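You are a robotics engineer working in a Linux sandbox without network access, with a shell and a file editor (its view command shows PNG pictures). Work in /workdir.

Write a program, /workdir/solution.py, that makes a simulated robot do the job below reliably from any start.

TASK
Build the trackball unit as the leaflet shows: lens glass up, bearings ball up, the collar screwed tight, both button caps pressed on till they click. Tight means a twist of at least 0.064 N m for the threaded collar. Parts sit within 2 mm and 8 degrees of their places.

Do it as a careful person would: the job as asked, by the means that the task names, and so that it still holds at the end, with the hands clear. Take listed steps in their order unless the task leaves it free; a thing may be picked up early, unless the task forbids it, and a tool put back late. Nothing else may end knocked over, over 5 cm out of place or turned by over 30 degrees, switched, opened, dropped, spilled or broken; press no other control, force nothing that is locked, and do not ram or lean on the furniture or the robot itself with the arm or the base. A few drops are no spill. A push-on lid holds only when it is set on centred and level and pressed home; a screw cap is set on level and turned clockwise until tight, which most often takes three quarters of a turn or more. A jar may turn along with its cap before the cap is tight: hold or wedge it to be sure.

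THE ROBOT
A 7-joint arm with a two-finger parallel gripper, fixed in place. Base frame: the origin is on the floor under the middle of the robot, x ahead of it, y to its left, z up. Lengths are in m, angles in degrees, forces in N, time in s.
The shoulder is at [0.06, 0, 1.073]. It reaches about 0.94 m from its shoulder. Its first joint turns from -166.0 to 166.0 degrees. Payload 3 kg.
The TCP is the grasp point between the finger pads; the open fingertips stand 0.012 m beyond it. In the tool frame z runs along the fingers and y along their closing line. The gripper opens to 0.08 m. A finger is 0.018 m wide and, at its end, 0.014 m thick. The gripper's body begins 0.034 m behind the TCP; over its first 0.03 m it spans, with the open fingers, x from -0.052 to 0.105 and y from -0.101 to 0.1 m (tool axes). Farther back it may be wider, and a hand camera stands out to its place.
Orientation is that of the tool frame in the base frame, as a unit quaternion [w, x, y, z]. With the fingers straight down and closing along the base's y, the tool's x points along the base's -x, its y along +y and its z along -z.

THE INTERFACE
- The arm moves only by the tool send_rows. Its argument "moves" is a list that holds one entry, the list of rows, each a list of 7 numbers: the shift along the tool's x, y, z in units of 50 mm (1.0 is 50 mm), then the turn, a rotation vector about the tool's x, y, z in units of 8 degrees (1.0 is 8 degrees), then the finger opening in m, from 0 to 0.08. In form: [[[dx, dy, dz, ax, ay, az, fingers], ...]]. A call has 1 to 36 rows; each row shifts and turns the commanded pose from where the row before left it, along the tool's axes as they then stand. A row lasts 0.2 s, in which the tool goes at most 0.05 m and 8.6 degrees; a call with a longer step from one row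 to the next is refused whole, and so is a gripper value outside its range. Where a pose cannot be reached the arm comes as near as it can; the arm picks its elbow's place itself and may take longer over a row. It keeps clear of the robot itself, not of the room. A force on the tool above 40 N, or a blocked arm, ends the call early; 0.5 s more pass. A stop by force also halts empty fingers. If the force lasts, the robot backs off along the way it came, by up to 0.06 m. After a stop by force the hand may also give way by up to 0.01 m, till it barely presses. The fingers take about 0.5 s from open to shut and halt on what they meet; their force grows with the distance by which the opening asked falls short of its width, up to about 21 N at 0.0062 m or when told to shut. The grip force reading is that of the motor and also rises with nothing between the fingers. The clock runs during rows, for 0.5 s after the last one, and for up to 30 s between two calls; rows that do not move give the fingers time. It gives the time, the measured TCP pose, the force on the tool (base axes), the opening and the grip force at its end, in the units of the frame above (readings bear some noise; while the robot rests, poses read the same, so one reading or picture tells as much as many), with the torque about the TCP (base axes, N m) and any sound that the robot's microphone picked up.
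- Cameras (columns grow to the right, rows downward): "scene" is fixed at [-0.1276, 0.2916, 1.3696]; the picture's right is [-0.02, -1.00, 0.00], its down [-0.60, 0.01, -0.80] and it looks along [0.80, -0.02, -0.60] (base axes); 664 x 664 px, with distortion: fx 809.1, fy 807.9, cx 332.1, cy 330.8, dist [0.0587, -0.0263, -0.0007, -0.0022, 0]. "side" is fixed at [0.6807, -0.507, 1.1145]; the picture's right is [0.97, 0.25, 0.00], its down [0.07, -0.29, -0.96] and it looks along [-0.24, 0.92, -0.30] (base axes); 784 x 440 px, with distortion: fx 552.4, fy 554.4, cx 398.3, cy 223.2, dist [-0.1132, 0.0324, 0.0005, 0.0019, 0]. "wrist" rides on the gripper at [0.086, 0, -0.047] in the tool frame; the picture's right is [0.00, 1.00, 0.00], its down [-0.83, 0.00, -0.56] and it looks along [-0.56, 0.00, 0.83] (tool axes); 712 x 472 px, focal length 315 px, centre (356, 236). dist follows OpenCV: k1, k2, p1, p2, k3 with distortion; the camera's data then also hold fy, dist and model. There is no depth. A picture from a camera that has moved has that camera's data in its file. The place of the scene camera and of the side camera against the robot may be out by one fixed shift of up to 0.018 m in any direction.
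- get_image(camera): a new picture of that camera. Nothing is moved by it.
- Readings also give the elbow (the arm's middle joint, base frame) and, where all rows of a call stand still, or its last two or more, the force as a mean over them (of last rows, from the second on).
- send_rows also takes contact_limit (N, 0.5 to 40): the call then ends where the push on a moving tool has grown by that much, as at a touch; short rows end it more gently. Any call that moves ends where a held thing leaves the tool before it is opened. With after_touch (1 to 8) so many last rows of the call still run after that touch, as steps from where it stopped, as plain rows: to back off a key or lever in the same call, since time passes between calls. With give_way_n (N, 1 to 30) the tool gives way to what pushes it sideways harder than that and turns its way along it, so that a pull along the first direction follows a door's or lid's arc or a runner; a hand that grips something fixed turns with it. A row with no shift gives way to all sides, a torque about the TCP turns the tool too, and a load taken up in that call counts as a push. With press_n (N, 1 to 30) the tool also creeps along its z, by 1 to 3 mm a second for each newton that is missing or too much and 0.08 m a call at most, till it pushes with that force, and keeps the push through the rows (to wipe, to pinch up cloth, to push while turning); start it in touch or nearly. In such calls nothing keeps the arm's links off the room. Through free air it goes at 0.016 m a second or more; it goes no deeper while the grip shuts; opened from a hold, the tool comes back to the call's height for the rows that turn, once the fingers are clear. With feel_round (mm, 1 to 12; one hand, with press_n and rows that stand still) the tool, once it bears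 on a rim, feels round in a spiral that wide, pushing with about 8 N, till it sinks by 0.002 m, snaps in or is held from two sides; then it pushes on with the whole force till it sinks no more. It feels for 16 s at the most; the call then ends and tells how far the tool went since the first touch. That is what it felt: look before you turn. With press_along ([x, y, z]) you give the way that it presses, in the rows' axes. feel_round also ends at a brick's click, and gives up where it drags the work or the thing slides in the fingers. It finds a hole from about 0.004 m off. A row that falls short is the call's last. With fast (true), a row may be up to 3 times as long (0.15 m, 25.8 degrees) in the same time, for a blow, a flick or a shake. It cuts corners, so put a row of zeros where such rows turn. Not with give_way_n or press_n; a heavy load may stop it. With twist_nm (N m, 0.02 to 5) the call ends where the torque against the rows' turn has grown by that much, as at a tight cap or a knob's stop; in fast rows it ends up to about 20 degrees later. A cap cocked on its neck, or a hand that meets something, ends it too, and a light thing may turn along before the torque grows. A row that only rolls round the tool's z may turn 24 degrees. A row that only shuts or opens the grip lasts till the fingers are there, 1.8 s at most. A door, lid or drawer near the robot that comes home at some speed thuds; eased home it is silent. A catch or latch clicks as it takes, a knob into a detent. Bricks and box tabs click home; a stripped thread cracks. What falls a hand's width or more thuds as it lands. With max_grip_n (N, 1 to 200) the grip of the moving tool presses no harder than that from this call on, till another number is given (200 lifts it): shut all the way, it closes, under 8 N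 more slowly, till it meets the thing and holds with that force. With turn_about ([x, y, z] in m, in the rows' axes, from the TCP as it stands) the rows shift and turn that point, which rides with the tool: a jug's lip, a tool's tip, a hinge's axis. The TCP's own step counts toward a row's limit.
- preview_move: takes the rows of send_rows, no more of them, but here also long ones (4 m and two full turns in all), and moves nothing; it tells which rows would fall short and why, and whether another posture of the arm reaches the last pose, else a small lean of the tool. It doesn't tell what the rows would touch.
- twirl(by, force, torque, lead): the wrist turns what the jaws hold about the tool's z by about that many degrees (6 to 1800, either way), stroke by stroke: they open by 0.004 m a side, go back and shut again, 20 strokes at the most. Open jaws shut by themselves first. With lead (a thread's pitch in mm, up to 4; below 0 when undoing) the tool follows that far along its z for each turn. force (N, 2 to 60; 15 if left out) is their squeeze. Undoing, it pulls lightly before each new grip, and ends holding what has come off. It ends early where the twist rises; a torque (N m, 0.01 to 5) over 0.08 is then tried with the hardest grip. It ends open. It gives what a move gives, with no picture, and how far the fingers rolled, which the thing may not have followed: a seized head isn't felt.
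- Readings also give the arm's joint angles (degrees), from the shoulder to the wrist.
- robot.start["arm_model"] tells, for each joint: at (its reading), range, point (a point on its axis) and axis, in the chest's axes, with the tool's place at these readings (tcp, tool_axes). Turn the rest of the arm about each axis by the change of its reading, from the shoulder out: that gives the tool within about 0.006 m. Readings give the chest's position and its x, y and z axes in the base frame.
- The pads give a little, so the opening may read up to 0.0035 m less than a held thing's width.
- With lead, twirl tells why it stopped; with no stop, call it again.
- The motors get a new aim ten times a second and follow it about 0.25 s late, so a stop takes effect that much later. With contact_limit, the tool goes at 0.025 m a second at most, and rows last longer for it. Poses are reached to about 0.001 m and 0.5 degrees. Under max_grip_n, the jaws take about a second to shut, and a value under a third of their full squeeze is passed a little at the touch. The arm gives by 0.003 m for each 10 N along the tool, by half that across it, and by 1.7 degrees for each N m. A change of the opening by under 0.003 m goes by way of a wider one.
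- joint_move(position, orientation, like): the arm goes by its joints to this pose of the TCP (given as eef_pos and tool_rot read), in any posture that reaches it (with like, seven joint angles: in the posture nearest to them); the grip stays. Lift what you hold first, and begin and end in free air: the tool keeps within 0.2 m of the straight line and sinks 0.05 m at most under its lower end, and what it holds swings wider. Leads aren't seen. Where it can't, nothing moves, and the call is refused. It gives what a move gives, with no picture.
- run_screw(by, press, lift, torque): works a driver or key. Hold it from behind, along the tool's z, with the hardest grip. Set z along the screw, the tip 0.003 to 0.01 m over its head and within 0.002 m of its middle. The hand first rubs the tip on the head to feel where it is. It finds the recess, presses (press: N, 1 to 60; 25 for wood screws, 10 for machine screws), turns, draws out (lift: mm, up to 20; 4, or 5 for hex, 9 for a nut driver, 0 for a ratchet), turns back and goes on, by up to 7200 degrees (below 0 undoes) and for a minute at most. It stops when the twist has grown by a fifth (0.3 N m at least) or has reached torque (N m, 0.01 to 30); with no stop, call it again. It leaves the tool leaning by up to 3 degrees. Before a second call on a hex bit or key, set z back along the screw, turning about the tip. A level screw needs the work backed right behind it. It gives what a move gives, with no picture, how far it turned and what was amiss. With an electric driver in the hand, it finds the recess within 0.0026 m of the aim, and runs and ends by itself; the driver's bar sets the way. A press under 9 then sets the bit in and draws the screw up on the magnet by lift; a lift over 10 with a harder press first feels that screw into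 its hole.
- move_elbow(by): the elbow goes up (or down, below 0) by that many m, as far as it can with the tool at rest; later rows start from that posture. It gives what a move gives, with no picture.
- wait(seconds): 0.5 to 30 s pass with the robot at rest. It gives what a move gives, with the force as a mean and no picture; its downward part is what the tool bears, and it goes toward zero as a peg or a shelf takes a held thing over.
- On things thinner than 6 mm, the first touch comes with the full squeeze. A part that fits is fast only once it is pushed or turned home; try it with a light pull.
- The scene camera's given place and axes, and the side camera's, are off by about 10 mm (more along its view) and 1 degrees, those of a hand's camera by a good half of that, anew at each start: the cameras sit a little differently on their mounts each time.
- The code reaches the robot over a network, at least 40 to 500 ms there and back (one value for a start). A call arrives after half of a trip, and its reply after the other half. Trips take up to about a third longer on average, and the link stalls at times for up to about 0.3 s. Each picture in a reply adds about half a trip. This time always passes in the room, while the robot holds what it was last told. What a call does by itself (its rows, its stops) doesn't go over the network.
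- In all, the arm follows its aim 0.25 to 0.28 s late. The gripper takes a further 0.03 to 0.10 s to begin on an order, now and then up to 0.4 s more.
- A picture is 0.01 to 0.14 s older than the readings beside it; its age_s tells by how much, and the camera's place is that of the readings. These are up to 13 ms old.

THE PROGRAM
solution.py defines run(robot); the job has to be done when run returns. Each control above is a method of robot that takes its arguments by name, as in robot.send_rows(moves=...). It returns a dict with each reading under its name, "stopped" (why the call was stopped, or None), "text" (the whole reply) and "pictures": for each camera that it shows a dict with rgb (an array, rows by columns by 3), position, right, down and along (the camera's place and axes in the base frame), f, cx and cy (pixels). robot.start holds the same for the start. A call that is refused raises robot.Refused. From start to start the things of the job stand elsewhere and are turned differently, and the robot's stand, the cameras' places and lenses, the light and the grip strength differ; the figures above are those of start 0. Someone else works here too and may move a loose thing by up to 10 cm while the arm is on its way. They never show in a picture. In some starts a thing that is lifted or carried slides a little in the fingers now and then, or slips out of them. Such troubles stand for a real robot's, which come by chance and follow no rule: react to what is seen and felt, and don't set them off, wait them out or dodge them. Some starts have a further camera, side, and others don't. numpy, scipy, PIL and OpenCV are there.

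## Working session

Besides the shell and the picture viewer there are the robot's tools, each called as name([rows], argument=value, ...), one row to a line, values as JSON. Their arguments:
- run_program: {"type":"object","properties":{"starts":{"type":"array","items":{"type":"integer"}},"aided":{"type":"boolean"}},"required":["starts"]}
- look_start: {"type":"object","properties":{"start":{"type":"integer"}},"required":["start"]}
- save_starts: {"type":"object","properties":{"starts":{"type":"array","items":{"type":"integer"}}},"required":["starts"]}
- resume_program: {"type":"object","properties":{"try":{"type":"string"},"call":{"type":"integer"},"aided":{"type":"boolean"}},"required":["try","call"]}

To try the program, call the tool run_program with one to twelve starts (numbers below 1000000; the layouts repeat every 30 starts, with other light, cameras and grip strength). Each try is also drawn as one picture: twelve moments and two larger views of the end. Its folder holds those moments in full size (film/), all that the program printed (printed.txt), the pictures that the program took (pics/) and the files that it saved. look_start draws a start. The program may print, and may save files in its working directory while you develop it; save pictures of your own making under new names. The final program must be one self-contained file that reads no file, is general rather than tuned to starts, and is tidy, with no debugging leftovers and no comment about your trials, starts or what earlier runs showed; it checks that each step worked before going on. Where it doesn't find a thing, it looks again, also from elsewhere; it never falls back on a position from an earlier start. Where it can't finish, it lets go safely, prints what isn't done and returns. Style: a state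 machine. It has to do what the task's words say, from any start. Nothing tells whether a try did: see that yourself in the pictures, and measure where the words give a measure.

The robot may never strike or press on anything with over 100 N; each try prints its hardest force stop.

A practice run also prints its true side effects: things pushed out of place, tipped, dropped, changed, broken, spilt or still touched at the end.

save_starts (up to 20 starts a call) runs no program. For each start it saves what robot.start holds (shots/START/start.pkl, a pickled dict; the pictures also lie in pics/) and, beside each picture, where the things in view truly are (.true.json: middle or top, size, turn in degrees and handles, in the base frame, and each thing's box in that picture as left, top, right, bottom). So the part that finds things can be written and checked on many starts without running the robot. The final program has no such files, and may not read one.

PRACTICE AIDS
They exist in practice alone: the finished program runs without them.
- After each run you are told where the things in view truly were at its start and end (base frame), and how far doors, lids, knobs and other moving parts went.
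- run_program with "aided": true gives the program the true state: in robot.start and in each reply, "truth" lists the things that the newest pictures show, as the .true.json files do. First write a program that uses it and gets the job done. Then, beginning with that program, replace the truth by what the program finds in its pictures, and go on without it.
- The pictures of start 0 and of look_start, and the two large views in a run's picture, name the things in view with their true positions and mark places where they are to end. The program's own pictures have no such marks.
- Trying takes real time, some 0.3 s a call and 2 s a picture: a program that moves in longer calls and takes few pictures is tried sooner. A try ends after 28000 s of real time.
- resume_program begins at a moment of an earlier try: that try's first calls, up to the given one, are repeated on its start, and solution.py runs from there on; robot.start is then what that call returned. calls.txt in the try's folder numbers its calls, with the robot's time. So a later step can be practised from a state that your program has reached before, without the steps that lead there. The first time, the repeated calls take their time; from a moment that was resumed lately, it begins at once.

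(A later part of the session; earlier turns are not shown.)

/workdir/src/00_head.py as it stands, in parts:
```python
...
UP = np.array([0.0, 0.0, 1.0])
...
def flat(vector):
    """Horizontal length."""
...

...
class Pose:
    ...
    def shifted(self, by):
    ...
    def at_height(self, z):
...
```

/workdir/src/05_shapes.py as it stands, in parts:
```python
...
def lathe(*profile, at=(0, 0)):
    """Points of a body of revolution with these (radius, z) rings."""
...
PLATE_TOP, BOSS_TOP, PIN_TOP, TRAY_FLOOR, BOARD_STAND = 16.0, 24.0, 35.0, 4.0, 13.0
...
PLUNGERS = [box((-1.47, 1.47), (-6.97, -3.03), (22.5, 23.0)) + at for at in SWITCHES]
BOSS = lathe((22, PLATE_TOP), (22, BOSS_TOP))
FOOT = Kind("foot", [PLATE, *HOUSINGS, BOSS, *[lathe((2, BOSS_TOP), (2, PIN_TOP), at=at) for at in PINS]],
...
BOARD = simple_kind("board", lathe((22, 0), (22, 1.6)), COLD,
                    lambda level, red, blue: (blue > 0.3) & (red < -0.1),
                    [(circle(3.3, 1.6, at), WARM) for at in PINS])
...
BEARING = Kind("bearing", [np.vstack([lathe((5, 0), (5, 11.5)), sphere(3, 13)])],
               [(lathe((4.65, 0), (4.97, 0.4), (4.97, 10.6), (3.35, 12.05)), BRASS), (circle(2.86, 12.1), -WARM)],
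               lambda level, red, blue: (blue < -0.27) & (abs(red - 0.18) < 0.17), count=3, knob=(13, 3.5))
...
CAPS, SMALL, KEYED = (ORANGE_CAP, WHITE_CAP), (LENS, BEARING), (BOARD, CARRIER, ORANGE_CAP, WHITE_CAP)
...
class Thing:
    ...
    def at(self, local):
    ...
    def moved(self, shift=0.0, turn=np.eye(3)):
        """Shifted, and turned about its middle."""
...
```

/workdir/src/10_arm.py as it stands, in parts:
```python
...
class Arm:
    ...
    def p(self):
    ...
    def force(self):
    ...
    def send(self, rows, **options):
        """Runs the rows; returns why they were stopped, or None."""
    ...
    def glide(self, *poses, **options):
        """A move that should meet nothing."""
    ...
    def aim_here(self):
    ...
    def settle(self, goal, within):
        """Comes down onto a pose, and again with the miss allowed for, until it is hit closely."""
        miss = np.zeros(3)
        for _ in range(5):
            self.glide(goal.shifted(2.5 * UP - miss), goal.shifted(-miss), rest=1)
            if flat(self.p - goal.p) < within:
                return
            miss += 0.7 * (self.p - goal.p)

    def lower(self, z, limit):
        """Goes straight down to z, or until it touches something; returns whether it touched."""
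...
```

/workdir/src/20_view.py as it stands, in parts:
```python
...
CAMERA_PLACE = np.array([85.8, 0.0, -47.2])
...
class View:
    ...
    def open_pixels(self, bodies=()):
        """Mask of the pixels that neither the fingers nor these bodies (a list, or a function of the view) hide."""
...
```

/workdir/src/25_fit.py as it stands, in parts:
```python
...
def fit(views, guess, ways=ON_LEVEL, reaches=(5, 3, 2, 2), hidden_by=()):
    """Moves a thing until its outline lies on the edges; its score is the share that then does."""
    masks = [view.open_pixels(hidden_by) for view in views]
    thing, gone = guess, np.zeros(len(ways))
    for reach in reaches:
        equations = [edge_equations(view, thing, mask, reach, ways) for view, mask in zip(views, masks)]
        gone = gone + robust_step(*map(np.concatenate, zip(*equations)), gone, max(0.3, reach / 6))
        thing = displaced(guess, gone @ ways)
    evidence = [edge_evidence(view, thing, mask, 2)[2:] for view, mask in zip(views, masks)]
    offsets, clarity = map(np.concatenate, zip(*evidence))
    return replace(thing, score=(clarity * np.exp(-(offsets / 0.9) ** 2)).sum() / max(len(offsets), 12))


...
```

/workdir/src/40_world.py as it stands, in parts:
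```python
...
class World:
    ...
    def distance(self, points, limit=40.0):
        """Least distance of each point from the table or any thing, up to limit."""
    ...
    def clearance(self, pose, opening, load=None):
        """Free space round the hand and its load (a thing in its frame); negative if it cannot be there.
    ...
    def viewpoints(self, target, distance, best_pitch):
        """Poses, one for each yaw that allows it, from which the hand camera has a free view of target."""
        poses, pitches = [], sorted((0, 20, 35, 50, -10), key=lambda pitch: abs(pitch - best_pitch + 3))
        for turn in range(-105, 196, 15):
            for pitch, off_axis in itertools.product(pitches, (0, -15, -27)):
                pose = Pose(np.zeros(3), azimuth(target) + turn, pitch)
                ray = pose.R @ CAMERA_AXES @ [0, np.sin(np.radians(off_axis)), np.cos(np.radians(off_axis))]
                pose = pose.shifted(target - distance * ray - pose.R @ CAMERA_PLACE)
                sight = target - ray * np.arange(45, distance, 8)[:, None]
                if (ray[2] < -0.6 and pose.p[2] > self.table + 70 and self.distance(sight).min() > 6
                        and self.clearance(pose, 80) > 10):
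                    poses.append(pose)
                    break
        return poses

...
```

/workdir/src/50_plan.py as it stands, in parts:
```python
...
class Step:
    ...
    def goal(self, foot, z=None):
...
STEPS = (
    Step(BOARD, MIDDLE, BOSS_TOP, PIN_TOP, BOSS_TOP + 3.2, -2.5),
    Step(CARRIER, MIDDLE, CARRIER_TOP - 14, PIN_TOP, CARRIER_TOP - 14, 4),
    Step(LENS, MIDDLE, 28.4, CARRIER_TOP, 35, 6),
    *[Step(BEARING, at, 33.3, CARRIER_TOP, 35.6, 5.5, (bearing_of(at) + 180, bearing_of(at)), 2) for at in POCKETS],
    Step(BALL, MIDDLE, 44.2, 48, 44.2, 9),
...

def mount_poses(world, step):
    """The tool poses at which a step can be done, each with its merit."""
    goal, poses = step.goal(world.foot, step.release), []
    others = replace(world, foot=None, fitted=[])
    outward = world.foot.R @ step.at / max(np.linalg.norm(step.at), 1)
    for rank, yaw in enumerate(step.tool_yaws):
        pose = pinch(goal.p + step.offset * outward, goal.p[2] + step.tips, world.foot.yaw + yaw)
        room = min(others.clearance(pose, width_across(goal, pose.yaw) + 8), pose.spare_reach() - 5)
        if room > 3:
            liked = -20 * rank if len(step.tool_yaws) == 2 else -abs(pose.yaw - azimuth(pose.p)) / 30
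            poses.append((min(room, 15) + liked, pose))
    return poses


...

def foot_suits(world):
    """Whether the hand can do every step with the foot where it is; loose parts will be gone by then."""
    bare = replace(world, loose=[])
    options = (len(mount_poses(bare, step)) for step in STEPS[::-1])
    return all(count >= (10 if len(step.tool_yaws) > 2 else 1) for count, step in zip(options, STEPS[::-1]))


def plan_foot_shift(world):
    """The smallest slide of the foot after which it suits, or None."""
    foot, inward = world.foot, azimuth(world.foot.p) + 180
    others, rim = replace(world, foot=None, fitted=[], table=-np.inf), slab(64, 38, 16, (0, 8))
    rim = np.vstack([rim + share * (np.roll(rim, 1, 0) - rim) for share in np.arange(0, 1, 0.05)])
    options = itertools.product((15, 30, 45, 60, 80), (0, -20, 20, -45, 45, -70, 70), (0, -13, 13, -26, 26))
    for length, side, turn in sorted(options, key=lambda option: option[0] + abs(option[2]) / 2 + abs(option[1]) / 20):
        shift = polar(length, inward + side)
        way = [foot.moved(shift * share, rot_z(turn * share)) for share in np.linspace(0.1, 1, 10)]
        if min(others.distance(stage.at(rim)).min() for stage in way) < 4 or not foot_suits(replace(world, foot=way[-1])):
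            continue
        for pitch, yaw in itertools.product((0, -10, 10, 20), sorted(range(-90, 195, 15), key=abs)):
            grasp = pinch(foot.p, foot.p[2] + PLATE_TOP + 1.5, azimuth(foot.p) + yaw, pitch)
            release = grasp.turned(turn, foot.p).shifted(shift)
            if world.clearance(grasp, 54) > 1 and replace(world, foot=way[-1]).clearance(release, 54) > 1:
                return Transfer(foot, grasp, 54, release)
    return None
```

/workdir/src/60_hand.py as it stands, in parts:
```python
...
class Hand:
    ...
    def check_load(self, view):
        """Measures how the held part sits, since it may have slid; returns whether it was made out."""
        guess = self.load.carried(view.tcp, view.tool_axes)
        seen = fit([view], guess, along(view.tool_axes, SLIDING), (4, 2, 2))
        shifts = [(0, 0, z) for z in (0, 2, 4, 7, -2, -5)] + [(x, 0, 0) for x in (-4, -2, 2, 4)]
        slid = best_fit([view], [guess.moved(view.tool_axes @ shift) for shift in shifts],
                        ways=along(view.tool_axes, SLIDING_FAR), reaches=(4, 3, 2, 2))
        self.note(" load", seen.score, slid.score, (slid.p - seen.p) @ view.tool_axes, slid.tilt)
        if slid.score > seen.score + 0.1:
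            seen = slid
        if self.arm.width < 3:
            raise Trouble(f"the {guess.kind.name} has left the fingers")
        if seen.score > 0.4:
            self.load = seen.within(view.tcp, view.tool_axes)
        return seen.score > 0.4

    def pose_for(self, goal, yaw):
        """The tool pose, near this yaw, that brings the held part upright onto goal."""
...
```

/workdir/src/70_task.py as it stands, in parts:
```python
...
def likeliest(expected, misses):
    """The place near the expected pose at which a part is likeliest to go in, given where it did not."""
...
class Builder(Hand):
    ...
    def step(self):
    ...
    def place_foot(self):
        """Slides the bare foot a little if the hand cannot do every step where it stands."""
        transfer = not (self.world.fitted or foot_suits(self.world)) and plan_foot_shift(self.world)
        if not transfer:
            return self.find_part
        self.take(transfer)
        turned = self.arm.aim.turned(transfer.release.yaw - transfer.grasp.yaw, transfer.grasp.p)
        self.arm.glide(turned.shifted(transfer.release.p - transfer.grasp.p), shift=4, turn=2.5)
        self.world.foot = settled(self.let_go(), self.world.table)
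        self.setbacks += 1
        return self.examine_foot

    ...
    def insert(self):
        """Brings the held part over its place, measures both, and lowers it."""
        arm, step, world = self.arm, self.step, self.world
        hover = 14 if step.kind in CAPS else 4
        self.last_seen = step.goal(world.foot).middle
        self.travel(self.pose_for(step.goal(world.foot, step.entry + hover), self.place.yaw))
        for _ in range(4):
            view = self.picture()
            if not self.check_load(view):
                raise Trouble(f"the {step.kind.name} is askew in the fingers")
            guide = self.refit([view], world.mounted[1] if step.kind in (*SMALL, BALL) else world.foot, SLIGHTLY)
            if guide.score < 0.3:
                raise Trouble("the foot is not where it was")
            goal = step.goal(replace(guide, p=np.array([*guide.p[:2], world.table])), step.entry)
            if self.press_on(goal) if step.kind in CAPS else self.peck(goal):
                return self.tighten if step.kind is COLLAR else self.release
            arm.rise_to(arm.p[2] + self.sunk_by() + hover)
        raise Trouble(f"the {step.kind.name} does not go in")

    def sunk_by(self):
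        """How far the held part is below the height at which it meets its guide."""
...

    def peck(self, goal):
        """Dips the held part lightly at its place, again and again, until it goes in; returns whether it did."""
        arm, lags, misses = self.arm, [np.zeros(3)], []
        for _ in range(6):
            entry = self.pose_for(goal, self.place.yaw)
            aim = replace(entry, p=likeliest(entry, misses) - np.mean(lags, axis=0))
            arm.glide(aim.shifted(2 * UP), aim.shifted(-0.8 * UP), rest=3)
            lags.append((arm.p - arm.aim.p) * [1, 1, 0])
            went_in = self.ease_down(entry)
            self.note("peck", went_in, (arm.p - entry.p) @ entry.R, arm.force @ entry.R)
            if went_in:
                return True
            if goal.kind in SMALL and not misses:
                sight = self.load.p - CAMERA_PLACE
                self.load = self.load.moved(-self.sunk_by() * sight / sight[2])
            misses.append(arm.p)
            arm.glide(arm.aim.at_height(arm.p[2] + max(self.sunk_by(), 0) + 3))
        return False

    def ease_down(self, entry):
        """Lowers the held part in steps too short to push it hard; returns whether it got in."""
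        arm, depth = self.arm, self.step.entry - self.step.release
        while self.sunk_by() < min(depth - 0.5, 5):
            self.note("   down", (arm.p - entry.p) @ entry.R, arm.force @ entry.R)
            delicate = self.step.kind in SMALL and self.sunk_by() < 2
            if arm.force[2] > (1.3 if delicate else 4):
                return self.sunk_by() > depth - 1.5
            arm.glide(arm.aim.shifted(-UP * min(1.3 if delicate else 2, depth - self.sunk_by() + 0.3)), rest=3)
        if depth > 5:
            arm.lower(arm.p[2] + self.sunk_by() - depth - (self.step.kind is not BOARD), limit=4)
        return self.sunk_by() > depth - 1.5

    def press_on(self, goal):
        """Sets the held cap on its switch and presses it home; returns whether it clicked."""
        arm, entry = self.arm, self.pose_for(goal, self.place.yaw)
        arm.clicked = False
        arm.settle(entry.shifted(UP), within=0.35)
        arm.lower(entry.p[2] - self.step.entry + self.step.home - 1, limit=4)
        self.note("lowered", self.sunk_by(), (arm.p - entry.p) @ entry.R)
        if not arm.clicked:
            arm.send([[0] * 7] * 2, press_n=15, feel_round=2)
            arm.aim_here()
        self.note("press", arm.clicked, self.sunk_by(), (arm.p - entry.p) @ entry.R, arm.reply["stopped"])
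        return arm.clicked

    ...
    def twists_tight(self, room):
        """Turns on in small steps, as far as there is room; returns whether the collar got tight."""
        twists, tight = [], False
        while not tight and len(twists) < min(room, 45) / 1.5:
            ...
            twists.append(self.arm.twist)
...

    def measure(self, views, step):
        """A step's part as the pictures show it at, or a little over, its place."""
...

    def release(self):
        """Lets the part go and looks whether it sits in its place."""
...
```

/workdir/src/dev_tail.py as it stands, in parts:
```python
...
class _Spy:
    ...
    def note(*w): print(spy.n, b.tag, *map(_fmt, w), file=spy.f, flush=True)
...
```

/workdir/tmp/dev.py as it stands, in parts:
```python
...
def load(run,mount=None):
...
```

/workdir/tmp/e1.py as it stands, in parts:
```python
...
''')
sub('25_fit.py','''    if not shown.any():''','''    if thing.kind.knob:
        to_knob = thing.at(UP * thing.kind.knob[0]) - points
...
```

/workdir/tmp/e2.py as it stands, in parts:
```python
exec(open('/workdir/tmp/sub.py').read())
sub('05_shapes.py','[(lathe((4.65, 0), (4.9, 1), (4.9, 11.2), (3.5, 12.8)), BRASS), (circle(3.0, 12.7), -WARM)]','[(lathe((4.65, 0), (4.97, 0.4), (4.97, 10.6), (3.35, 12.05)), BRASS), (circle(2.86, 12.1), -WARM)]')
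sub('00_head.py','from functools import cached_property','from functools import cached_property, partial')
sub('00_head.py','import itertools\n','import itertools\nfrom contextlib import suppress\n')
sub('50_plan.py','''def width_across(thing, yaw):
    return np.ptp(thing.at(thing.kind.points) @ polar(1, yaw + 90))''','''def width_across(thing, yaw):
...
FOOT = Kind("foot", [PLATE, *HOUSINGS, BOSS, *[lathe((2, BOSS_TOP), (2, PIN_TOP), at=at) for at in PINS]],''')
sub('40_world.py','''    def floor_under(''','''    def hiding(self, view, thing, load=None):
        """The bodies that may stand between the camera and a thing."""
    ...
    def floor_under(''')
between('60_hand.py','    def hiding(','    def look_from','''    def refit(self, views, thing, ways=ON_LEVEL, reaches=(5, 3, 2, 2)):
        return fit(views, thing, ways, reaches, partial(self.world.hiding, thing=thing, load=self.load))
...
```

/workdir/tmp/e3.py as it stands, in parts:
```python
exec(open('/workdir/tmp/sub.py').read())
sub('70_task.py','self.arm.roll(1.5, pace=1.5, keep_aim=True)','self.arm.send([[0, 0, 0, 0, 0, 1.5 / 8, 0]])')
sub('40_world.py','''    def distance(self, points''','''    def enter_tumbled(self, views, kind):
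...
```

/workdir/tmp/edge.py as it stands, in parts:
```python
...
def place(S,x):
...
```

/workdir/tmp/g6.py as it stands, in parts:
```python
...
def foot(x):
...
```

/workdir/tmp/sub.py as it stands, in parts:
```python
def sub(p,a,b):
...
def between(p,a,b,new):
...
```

View /workdir/tmp/a.png

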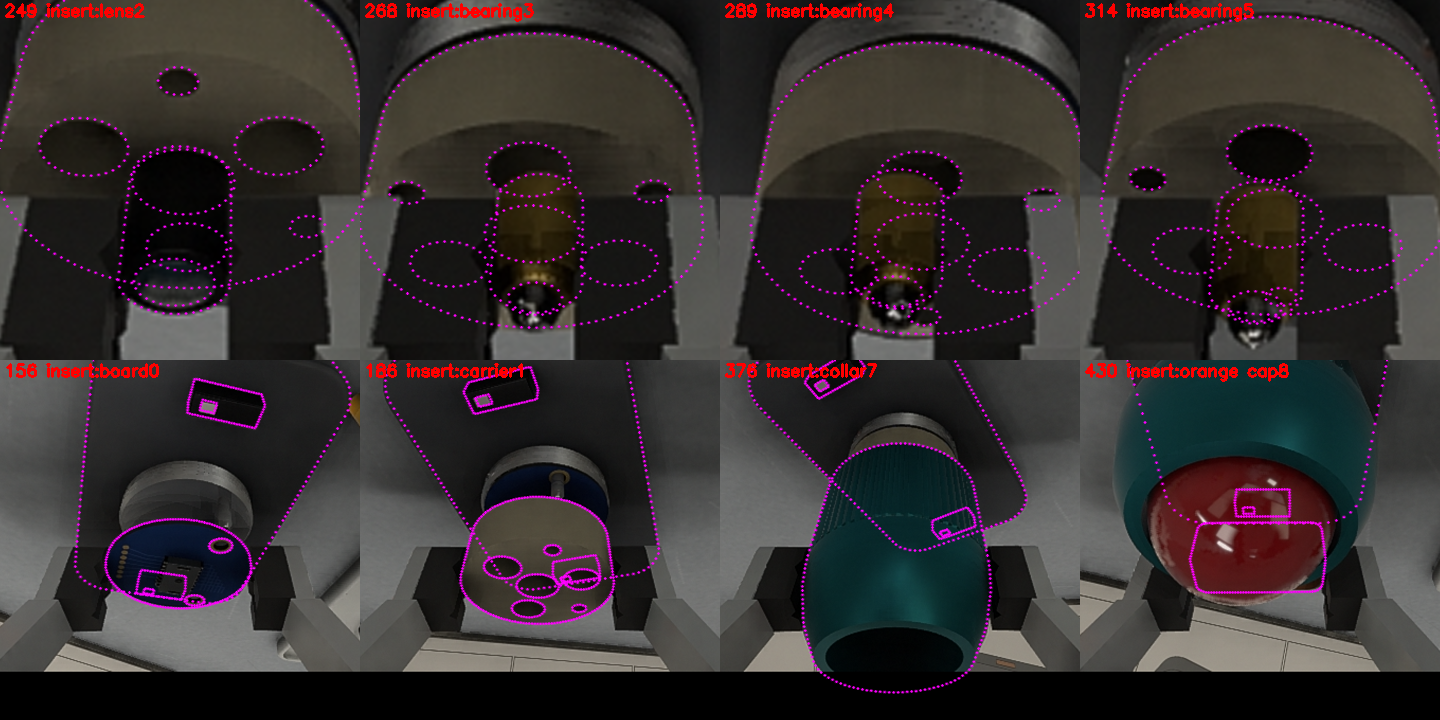

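```bash
cd /workdir && cat > tmp/e4.py <<'E'
exec(open('/workdir/tmp/sub.py').read())
sub('05_shapes.py','BOSS = lathe((22, PLATE_TOP), (22, BOSS_TOP))','BOSS = lathe((23, PLATE_TOP), (23, BOSS_TOP))')
sub('25_fit.py','''    masks = [view.open_pixels(hidden_by) for view in views]
    thing, gone''','''    if not views:
        return replace(guess, score=0.0)
    masks = [view.open_pixels(hidden_by) for view in views]
    thing, gone''')
sub('40_world.py','''        for turn in range(-105, 196, 15):''','''        in_the_way = replace(self, foot=None) if flat(target - self.foot.p) < 30 else self
        for turn in range(-105, 196, 15):''')
sub('40_world.py','self.distance(sight).min() > 6','in_the_way.distance(sight).min() > 6')
sub('50_plan.py','def mount_poses(world, step):','def mount_poses(world, step, margin=3):')
sub('50_plan.py','        if room > 3:\n            liked','        if room > margin:\n            liked')
between('50_plan.py','def foot_suits','def plan_foot_shift','''def foot_suits(world, margin=4):
    """Whether the hand can do every step with the foot where it is; loose parts will be gone by then."""
    bare = replace(world, loose=[])
    return all(len(mount_poses(bare, step, margin)) >= (10 if len(step.tool_yaws) > 2 else 1) for step in STEPS[::-1])


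''')
sub('50_plan.py','''        if min(others.distance(stage.at(rim)).min() for stage in way) < 4 or not foot_suits(replace(world, foot=way[-1])):
            continue''','''        after = replace(world, foot=way[-1])
        if min(others.distance(stage.at(rim)).min() for stage in way) < 4 or not foot_suits(after, margin):
            continue''')
sub('50_plan.py','replace(world, foot=way[-1]).clearance(release, 54)','after.clearance(release, 54)')
sub('50_plan.py','def plan_foot_shift(world):','def plan_foot_shift(world, margin):')
sub('70_task.py','''        transfer = not (self.world.fitted or foot_suits(self.world)) and plan_foot_shift(self.world)
        if not transfer:''','''        if self.world.fitted or foot_suits(self.world):
            return self.find_part
        transfer = plan_foot_shift(self.world, 9) or plan_foot_shift(self.world, 5)
        if not transfer:''')
sub('70_task.py','hover = 14 if step.kind in CAPS else 4','hover = 38 if step.kind in CAPS else 6')
between('70_task.py','    def peck(','    def press_on','''    def peck(self, goal):
        """Dips the held part lightly at its place, again and again, until it goes in; returns whether it did."""
        arm, misses = self.arm, []
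        for _ in range(6):
            entry = self.pose_for(goal, self.place.yaw)
            arm.settle(replace(entry, p=likeliest(entry, misses) + 0.3 * UP), within=0.5)
            went_in = self.ease_down(entry)
            self.note("peck", went_in, (arm.p - entry.p) @ entry.R, arm.force @ entry.R)
            if went_in:
                return True
            if goal.kind in SMALL:
                # The picture gave the part's line of sight; the touch tells where on that line it is.
                sight = self.load.p - CAMERA_PLACE
                self.load = self.load.moved(-self.sunk_by() * sight / sight[2])
            misses.append(arm.p)
            arm.glide(arm.aim.at_height(arm.p[2] + max(self.sunk_by(), 0) + 3))
        return False

    def ease_down(self, entry):
        """Lowers the held part in steps too short to push it hard; returns whether it got in."""
        arm, small, depth = self.arm, self.step.kind in SMALL, self.step.entry - self.step.release
        while self.sunk_by() < min(depth - 0.5, 5):
            self.note("   down", (arm.p - entry.p) @ entry.R, arm.force @ entry.R)
            delicate = small and self.sunk_by() < 3
            if arm.force[2] > (1.4 if delicate else 4):
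                return not delicate and self.sunk_by() > depth - 1.5
            arm.glide(arm.aim.shifted(-UP * min(1.3 if small else 1.7, depth - self.sunk_by() + 0.3)), rest=3)
        if depth > 5:
            arm.lower(arm.p[2] + self.sunk_by() - depth - (self.step.kind is not BOARD), limit=4)
        return self.sunk_by() > depth - 1.5

''')
sub('10_arm.py','goal.shifted(-miss), rest=1)','goal.shifted(-miss), rest=2)')
sub('60_hand.py','if slid.score > seen.score + 0.1:','if slid.score > seen.score + (0.15 if guess.kind is BEARING else 0.03):')
between('70_task.py','        twists, tight = [], False','    def measure(','''        twists = []
        while sum(twists[-2:]) < 2 * 0.14 and len(twists) < min(room, 45) / 1.5:
            self.arm.send([[0, 0, 0, 0, 0, 1.5 / 8, 0]])
            twists.append(self.arm.twist)
        self.arm.aim_here()
        self.note("twists", twists)
        return sum(twists[-2:]) >= 2 * 0.14 or len(twists) > 20 and np.mean(twists[-10:]) > 0.095

''')
E
python3 tmp/e4.py && python3 mk.py && cat > tmp/lg.sh <<'E'
#!/bin/bash
# lg.sh RUN [pattern to drop]
for f in /workdir/runs/$1*/dev.log; do echo "== $f"; grep -v -E "${2:->>|refit| take |   down|check_load|release.* foot|stroke.*None| found | feet }" $f | sed -E 's/, / /g; s/stopped in row ([0-9]+): /r\1 /; s/; the commanded pose.*//; s/ [a-z_]+:/ /; s/r[0-9]+ (the torque|it sank).*//' | cut -c1-150; done
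E
cat > tmp/judge.py <<'E'
# judge.py RUN: true end state in the foot's frame, from the last aided picture
exec(open('/workdir/tmp/dev.py').read())
for d in sorted(glob.glob(f'/workdir/runs/{sys.argv[1]}*')):
    log=open(d+'/dev.log').read().split('\n'); tr=[l for l in log if 'TROUBLE' in l]
    pk=[l for l in log if ' peck ' in l]
    print(d[14:],log[-2][:60],'| pecks',len(pk),'| troubles',len(tr))
E
```

```text
94115
```

run_program(starts=[61,62,65,71], aided=true)

```text
start 61: the program ran to its end; ended at 1096 s after 508 calls; force stops 0; side effects: none; picture: runs/020_start61/film.png
truly, at the start (base frame, m): weighted foot middle [0.626, 0.56, 0.757], turned 61.0 degrees; blue sensor board middle [0.403, 0.687, 0.755], turned -2.0 degrees; bearing carrier middle [0.575, 0.409, 0.747], turned -53.0 degrees; lens barrel middle [0.476, 0.734, 0.746], turned -33.0 degrees; ball bearing unit middle [0.518, 0.501, 0.748], turned 59.0 degrees; ball bearing unit middle [0.554, 0.461, 0.748], turned 5.0 degrees; ball bearing unit middle [0.447, 0.627, 0.752], turned -34.0 degrees; red ball middle [0.67, 0.338, 0.757], turned 104.0 degrees; threaded collar middle [0.782, 0.444, 0.766], turned -171.0 degrees; button cap middle [0.741, 0.299, 0.746], turned 70.0 degrees; button cap middle [0.656, 0.42, 0.746], turned 165.0 degrees; small parts tray middle [0.429, 0.646, 0.746], turned -22.0 degrees
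truly, at the end (base frame, m): weighted foot middle [0.575, 0.539, 0.757], turned 77.0 degrees; blue sensor board middle [0.575, 0.539, 0.766], turned 77.0 degrees; bearing carrier middle [0.575, 0.539, 0.772], turned 77.0 degrees; lens barrel middle [0.575, 0.539, 0.775], turned -4.0 degrees; ball bearing unit middle [0.562, 0.542, 0.782], turned 44.0 degrees; ball bearing unit middle [0.579, 0.526, 0.782], turned 22.0 degrees; ball bearing unit middle [0.584, 0.549, 0.782], turned -36.0 degrees; red ball middle [0.575, 0.539, 0.802], turned 101.0 degrees; threaded collar middle [0.575, 0.539, 0.782], turned 172.0 degrees; button cap middle [0.564, 0.493, 0.763], turned 77.0 degrees; button cap middle [0.585, 0.585, 0.763], turned 77.0 degrees; small parts tray middle [0.429, 0.646, 0.746], turned -22.0 degrees; leaflet middle [0.78, 0.681, 0.873], turned -45.0 degrees
examine_foot: the foot is not where it was
pick: the orange cap is not where it was
insert: the orange cap does not go in
release: the orange cap is not seen to sit right
The trackball unit is built.

start 62: the program ran to its end; ended at 679 s after 374 calls; force stops 0; side effects: none; picture: runs/020_start62/film.png
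truly, at the start (base frame, m): weighted foot middle [0.482, 0.445, 0.757], turned -70.0 degrees; blue sensor board middle [0.321, 0.699, 0.755], turned -23.0 degrees; bearing carrier middle [0.664, 0.422, 0.747], turned -20.0 degrees; lens barrel middle [0.357, 0.429, 0.747], turned 179.0 degrees; ball bearing unit middle [0.423, 0.714, 0.748], turned 59.0 degrees; ball bearing unit middle [0.536, 0.518, 0.748], turned -9.0 degrees; ball bearing unit middle [0.402, 0.338, 0.748], turned 32.0 degrees; red ball middle [0.585, 0.501, 0.757], turned -177.0 degrees; threaded collar middle [0.286, 0.508, 0.766], turned -147.0 degrees; button cap middle [0.659, 0.28, 0.746], turned 49.0 degrees; button cap middle [0.528, 0.574, 0.746], turned -68.0 degrees; small parts tray middle [0.331, 0.651, 0.746], turned -43.0 degrees
truly, at the end (base frame, m): weighted foot middle [0.482, 0.446, 0.757], turned -71.0 degrees; blue sensor board middle [0.482, 0.446, 0.766], turned -71.0 degrees; bearing carrier middle [0.481, 0.446, 0.772], turned -71.0 degrees; lens barrel middle [0.481, 0.446, 0.775], turned -150.0 degrees; red ball middle [0.481, 0.446, 0.802], turned -178.0 degrees; threaded collar middle [0.482, 0.446, 0.782], turned -163.0 degrees; button cap middle [0.467, 0.49, 0.763], turned 109.0 degrees; button cap middle [0.497, 0.401, 0.763], turned -71.0 degrees; leaflet middle [0.639, 0.681, 0.873], turned -45.0 degrees; small parts tray middle [0.331, 0.651, 0.746], turned -43.0 degrees
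insert: stopped in row 9: the held thing left the tool; the commanded pose is now the measured one
release: the white cap is not seen to sit right
The trackball unit is built.

start 65: the program ran to its end; ended at 676 s after 353 calls; force stops 0; side effects: none; picture: runs/020_start65/film.png
truly, at the start (base frame, m): weighted foot middle [0.39, 0.586, 0.757], turned 165.0 degrees; blue sensor board middle [0.093, 0.543, 0.755], turned 28.0 degrees; bearing carrier middle [0.705, 0.452, 0.747], turned 84.0 degrees; lens barrel middle [0.126, 0.742, 0.747], turned 97.0 degrees; ball bearing unit middle [0.34, 0.496, 0.748], turned -30.0 degrees; ball bearing unit middle [0.413, 0.494, 0.748], turned 138.0 degrees; ball bearing unit middle [0.268, 0.645, 0.748], turned -168.0 degrees; red ball middle [0.544, 0.579, 0.757], turned -20.0 degrees; threaded collar middle [0.547, 0.423, 0.766], turned -78.0 degrees; button cap middle [0.32, 0.404, 0.746], turned -73.0 degrees; button cap middle [0.499, 0.513, 0.746], turned 16.0 degrees; small parts tray middle [0.137, 0.521, 0.746], turned 8.0 degrees
truly, at the end (base frame, m): weighted foot middle [0.39, 0.586, 0.757], turned 164.0 degrees; blue sensor board middle [0.39, 0.585, 0.766], turned 164.0 degrees; bearing carrier middle [0.39, 0.585, 0.772], turned 164.0 degrees; lens barrel middle [0.39, 0.585, 0.775], turned 112.0 degrees; ball bearing unit middle [0.403, 0.589, 0.782], turned -26.0 degrees; ball bearing unit middle [0.387, 0.573, 0.782], turned 142.0 degrees; ball bearing unit middle [0.381, 0.595, 0.782], turned 65.0 degrees; red ball middle [0.39, 0.585, 0.802], turned -21.0 degrees; threaded collar middle [0.39, 0.586, 0.782], turned -78.0 degrees; button cap middle [0.435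, 0.573, 0.763], turned -16.0 degrees; button cap middle [0.345, 0.598, 0.763], turned -15.0 degrees; leaflet middle [0.37, 0.784, 0.873], turned 0.0 degrees; small parts tray middle [0.137, 0.521, 0.746], turned 8.0 degrees
pick: the orange cap is not where it was
The trackball unit is built.

start 71: the program ran to its end; ended at 675 s after 336 calls; force stops 0; side effects: none; picture: runs/020_start71/film.png
truly, at the start (base frame, m): weighted foot middle [0.518, 0.523, 0.757], turned -98.0 degrees; blue sensor board middle [0.353, 0.689, 0.755], turned -27.0 degrees; bearing carrier middle [0.693, 0.368, 0.747], turned 59.0 degrees; lens barrel middle [0.458, 0.633, 0.751], turned 122.0 degrees; ball bearing unit middle [0.482, 0.67, 0.748], turned -110.0 degrees; ball bearing unit middle [0.637, 0.404, 0.748], turned -73.0 degrees; ball bearing unit middle [0.258, 0.531, 0.748], turned -58.0 degrees; red ball middle [0.388, 0.469, 0.757], turned -112.0 degrees; threaded collar middle [0.655, 0.278, 0.766], turned -126.0 degrees; button cap middle [0.614, 0.148, 0.746], turned 56.0 degrees; button cap middle [0.384, 0.382, 0.746], turned -2.0 degrees; small parts tray middle [0.36, 0.641, 0.746], turned -47.0 degrees
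truly, at the end (base frame, m): weighted foot middle [0.517, 0.523, 0.757], turned -99.0 degrees; blue sensor board middle [0.517, 0.523, 0.766], turned -98.0 degrees; bearing carrier middle [0.517, 0.523, 0.772], turned -98.0 degrees; lens barrel middle [0.517, 0.523, 0.775], turned 108.0 degrees; ball bearing unit middle [0.53, 0.521, 0.782], turned 8.0 degrees; ball bearing unit middle [0.512, 0.535, 0.782], turned -98.0 degrees; ball bearing unit middle [0.509, 0.513, 0.782], turned -56.0 degrees; red ball middle [0.517, 0.523, 0.802], turned -110.0 degrees; threaded collar middle [0.517, 0.523, 0.782], turned -124.0 degrees; button cap middle [0.524, 0.57, 0.763], turned 81.0 degrees; button cap middle [0.51, 0.477, 0.763], turned 81.0 degrees; leaflet middle [0.674, 0.646, 0.873], turned -45.0 degrees; small parts tray middle [0.36, 0.641, 0.746], turned -47.0 degrees
release: the white cap is not seen to sit right
The trackball unit is built.
```

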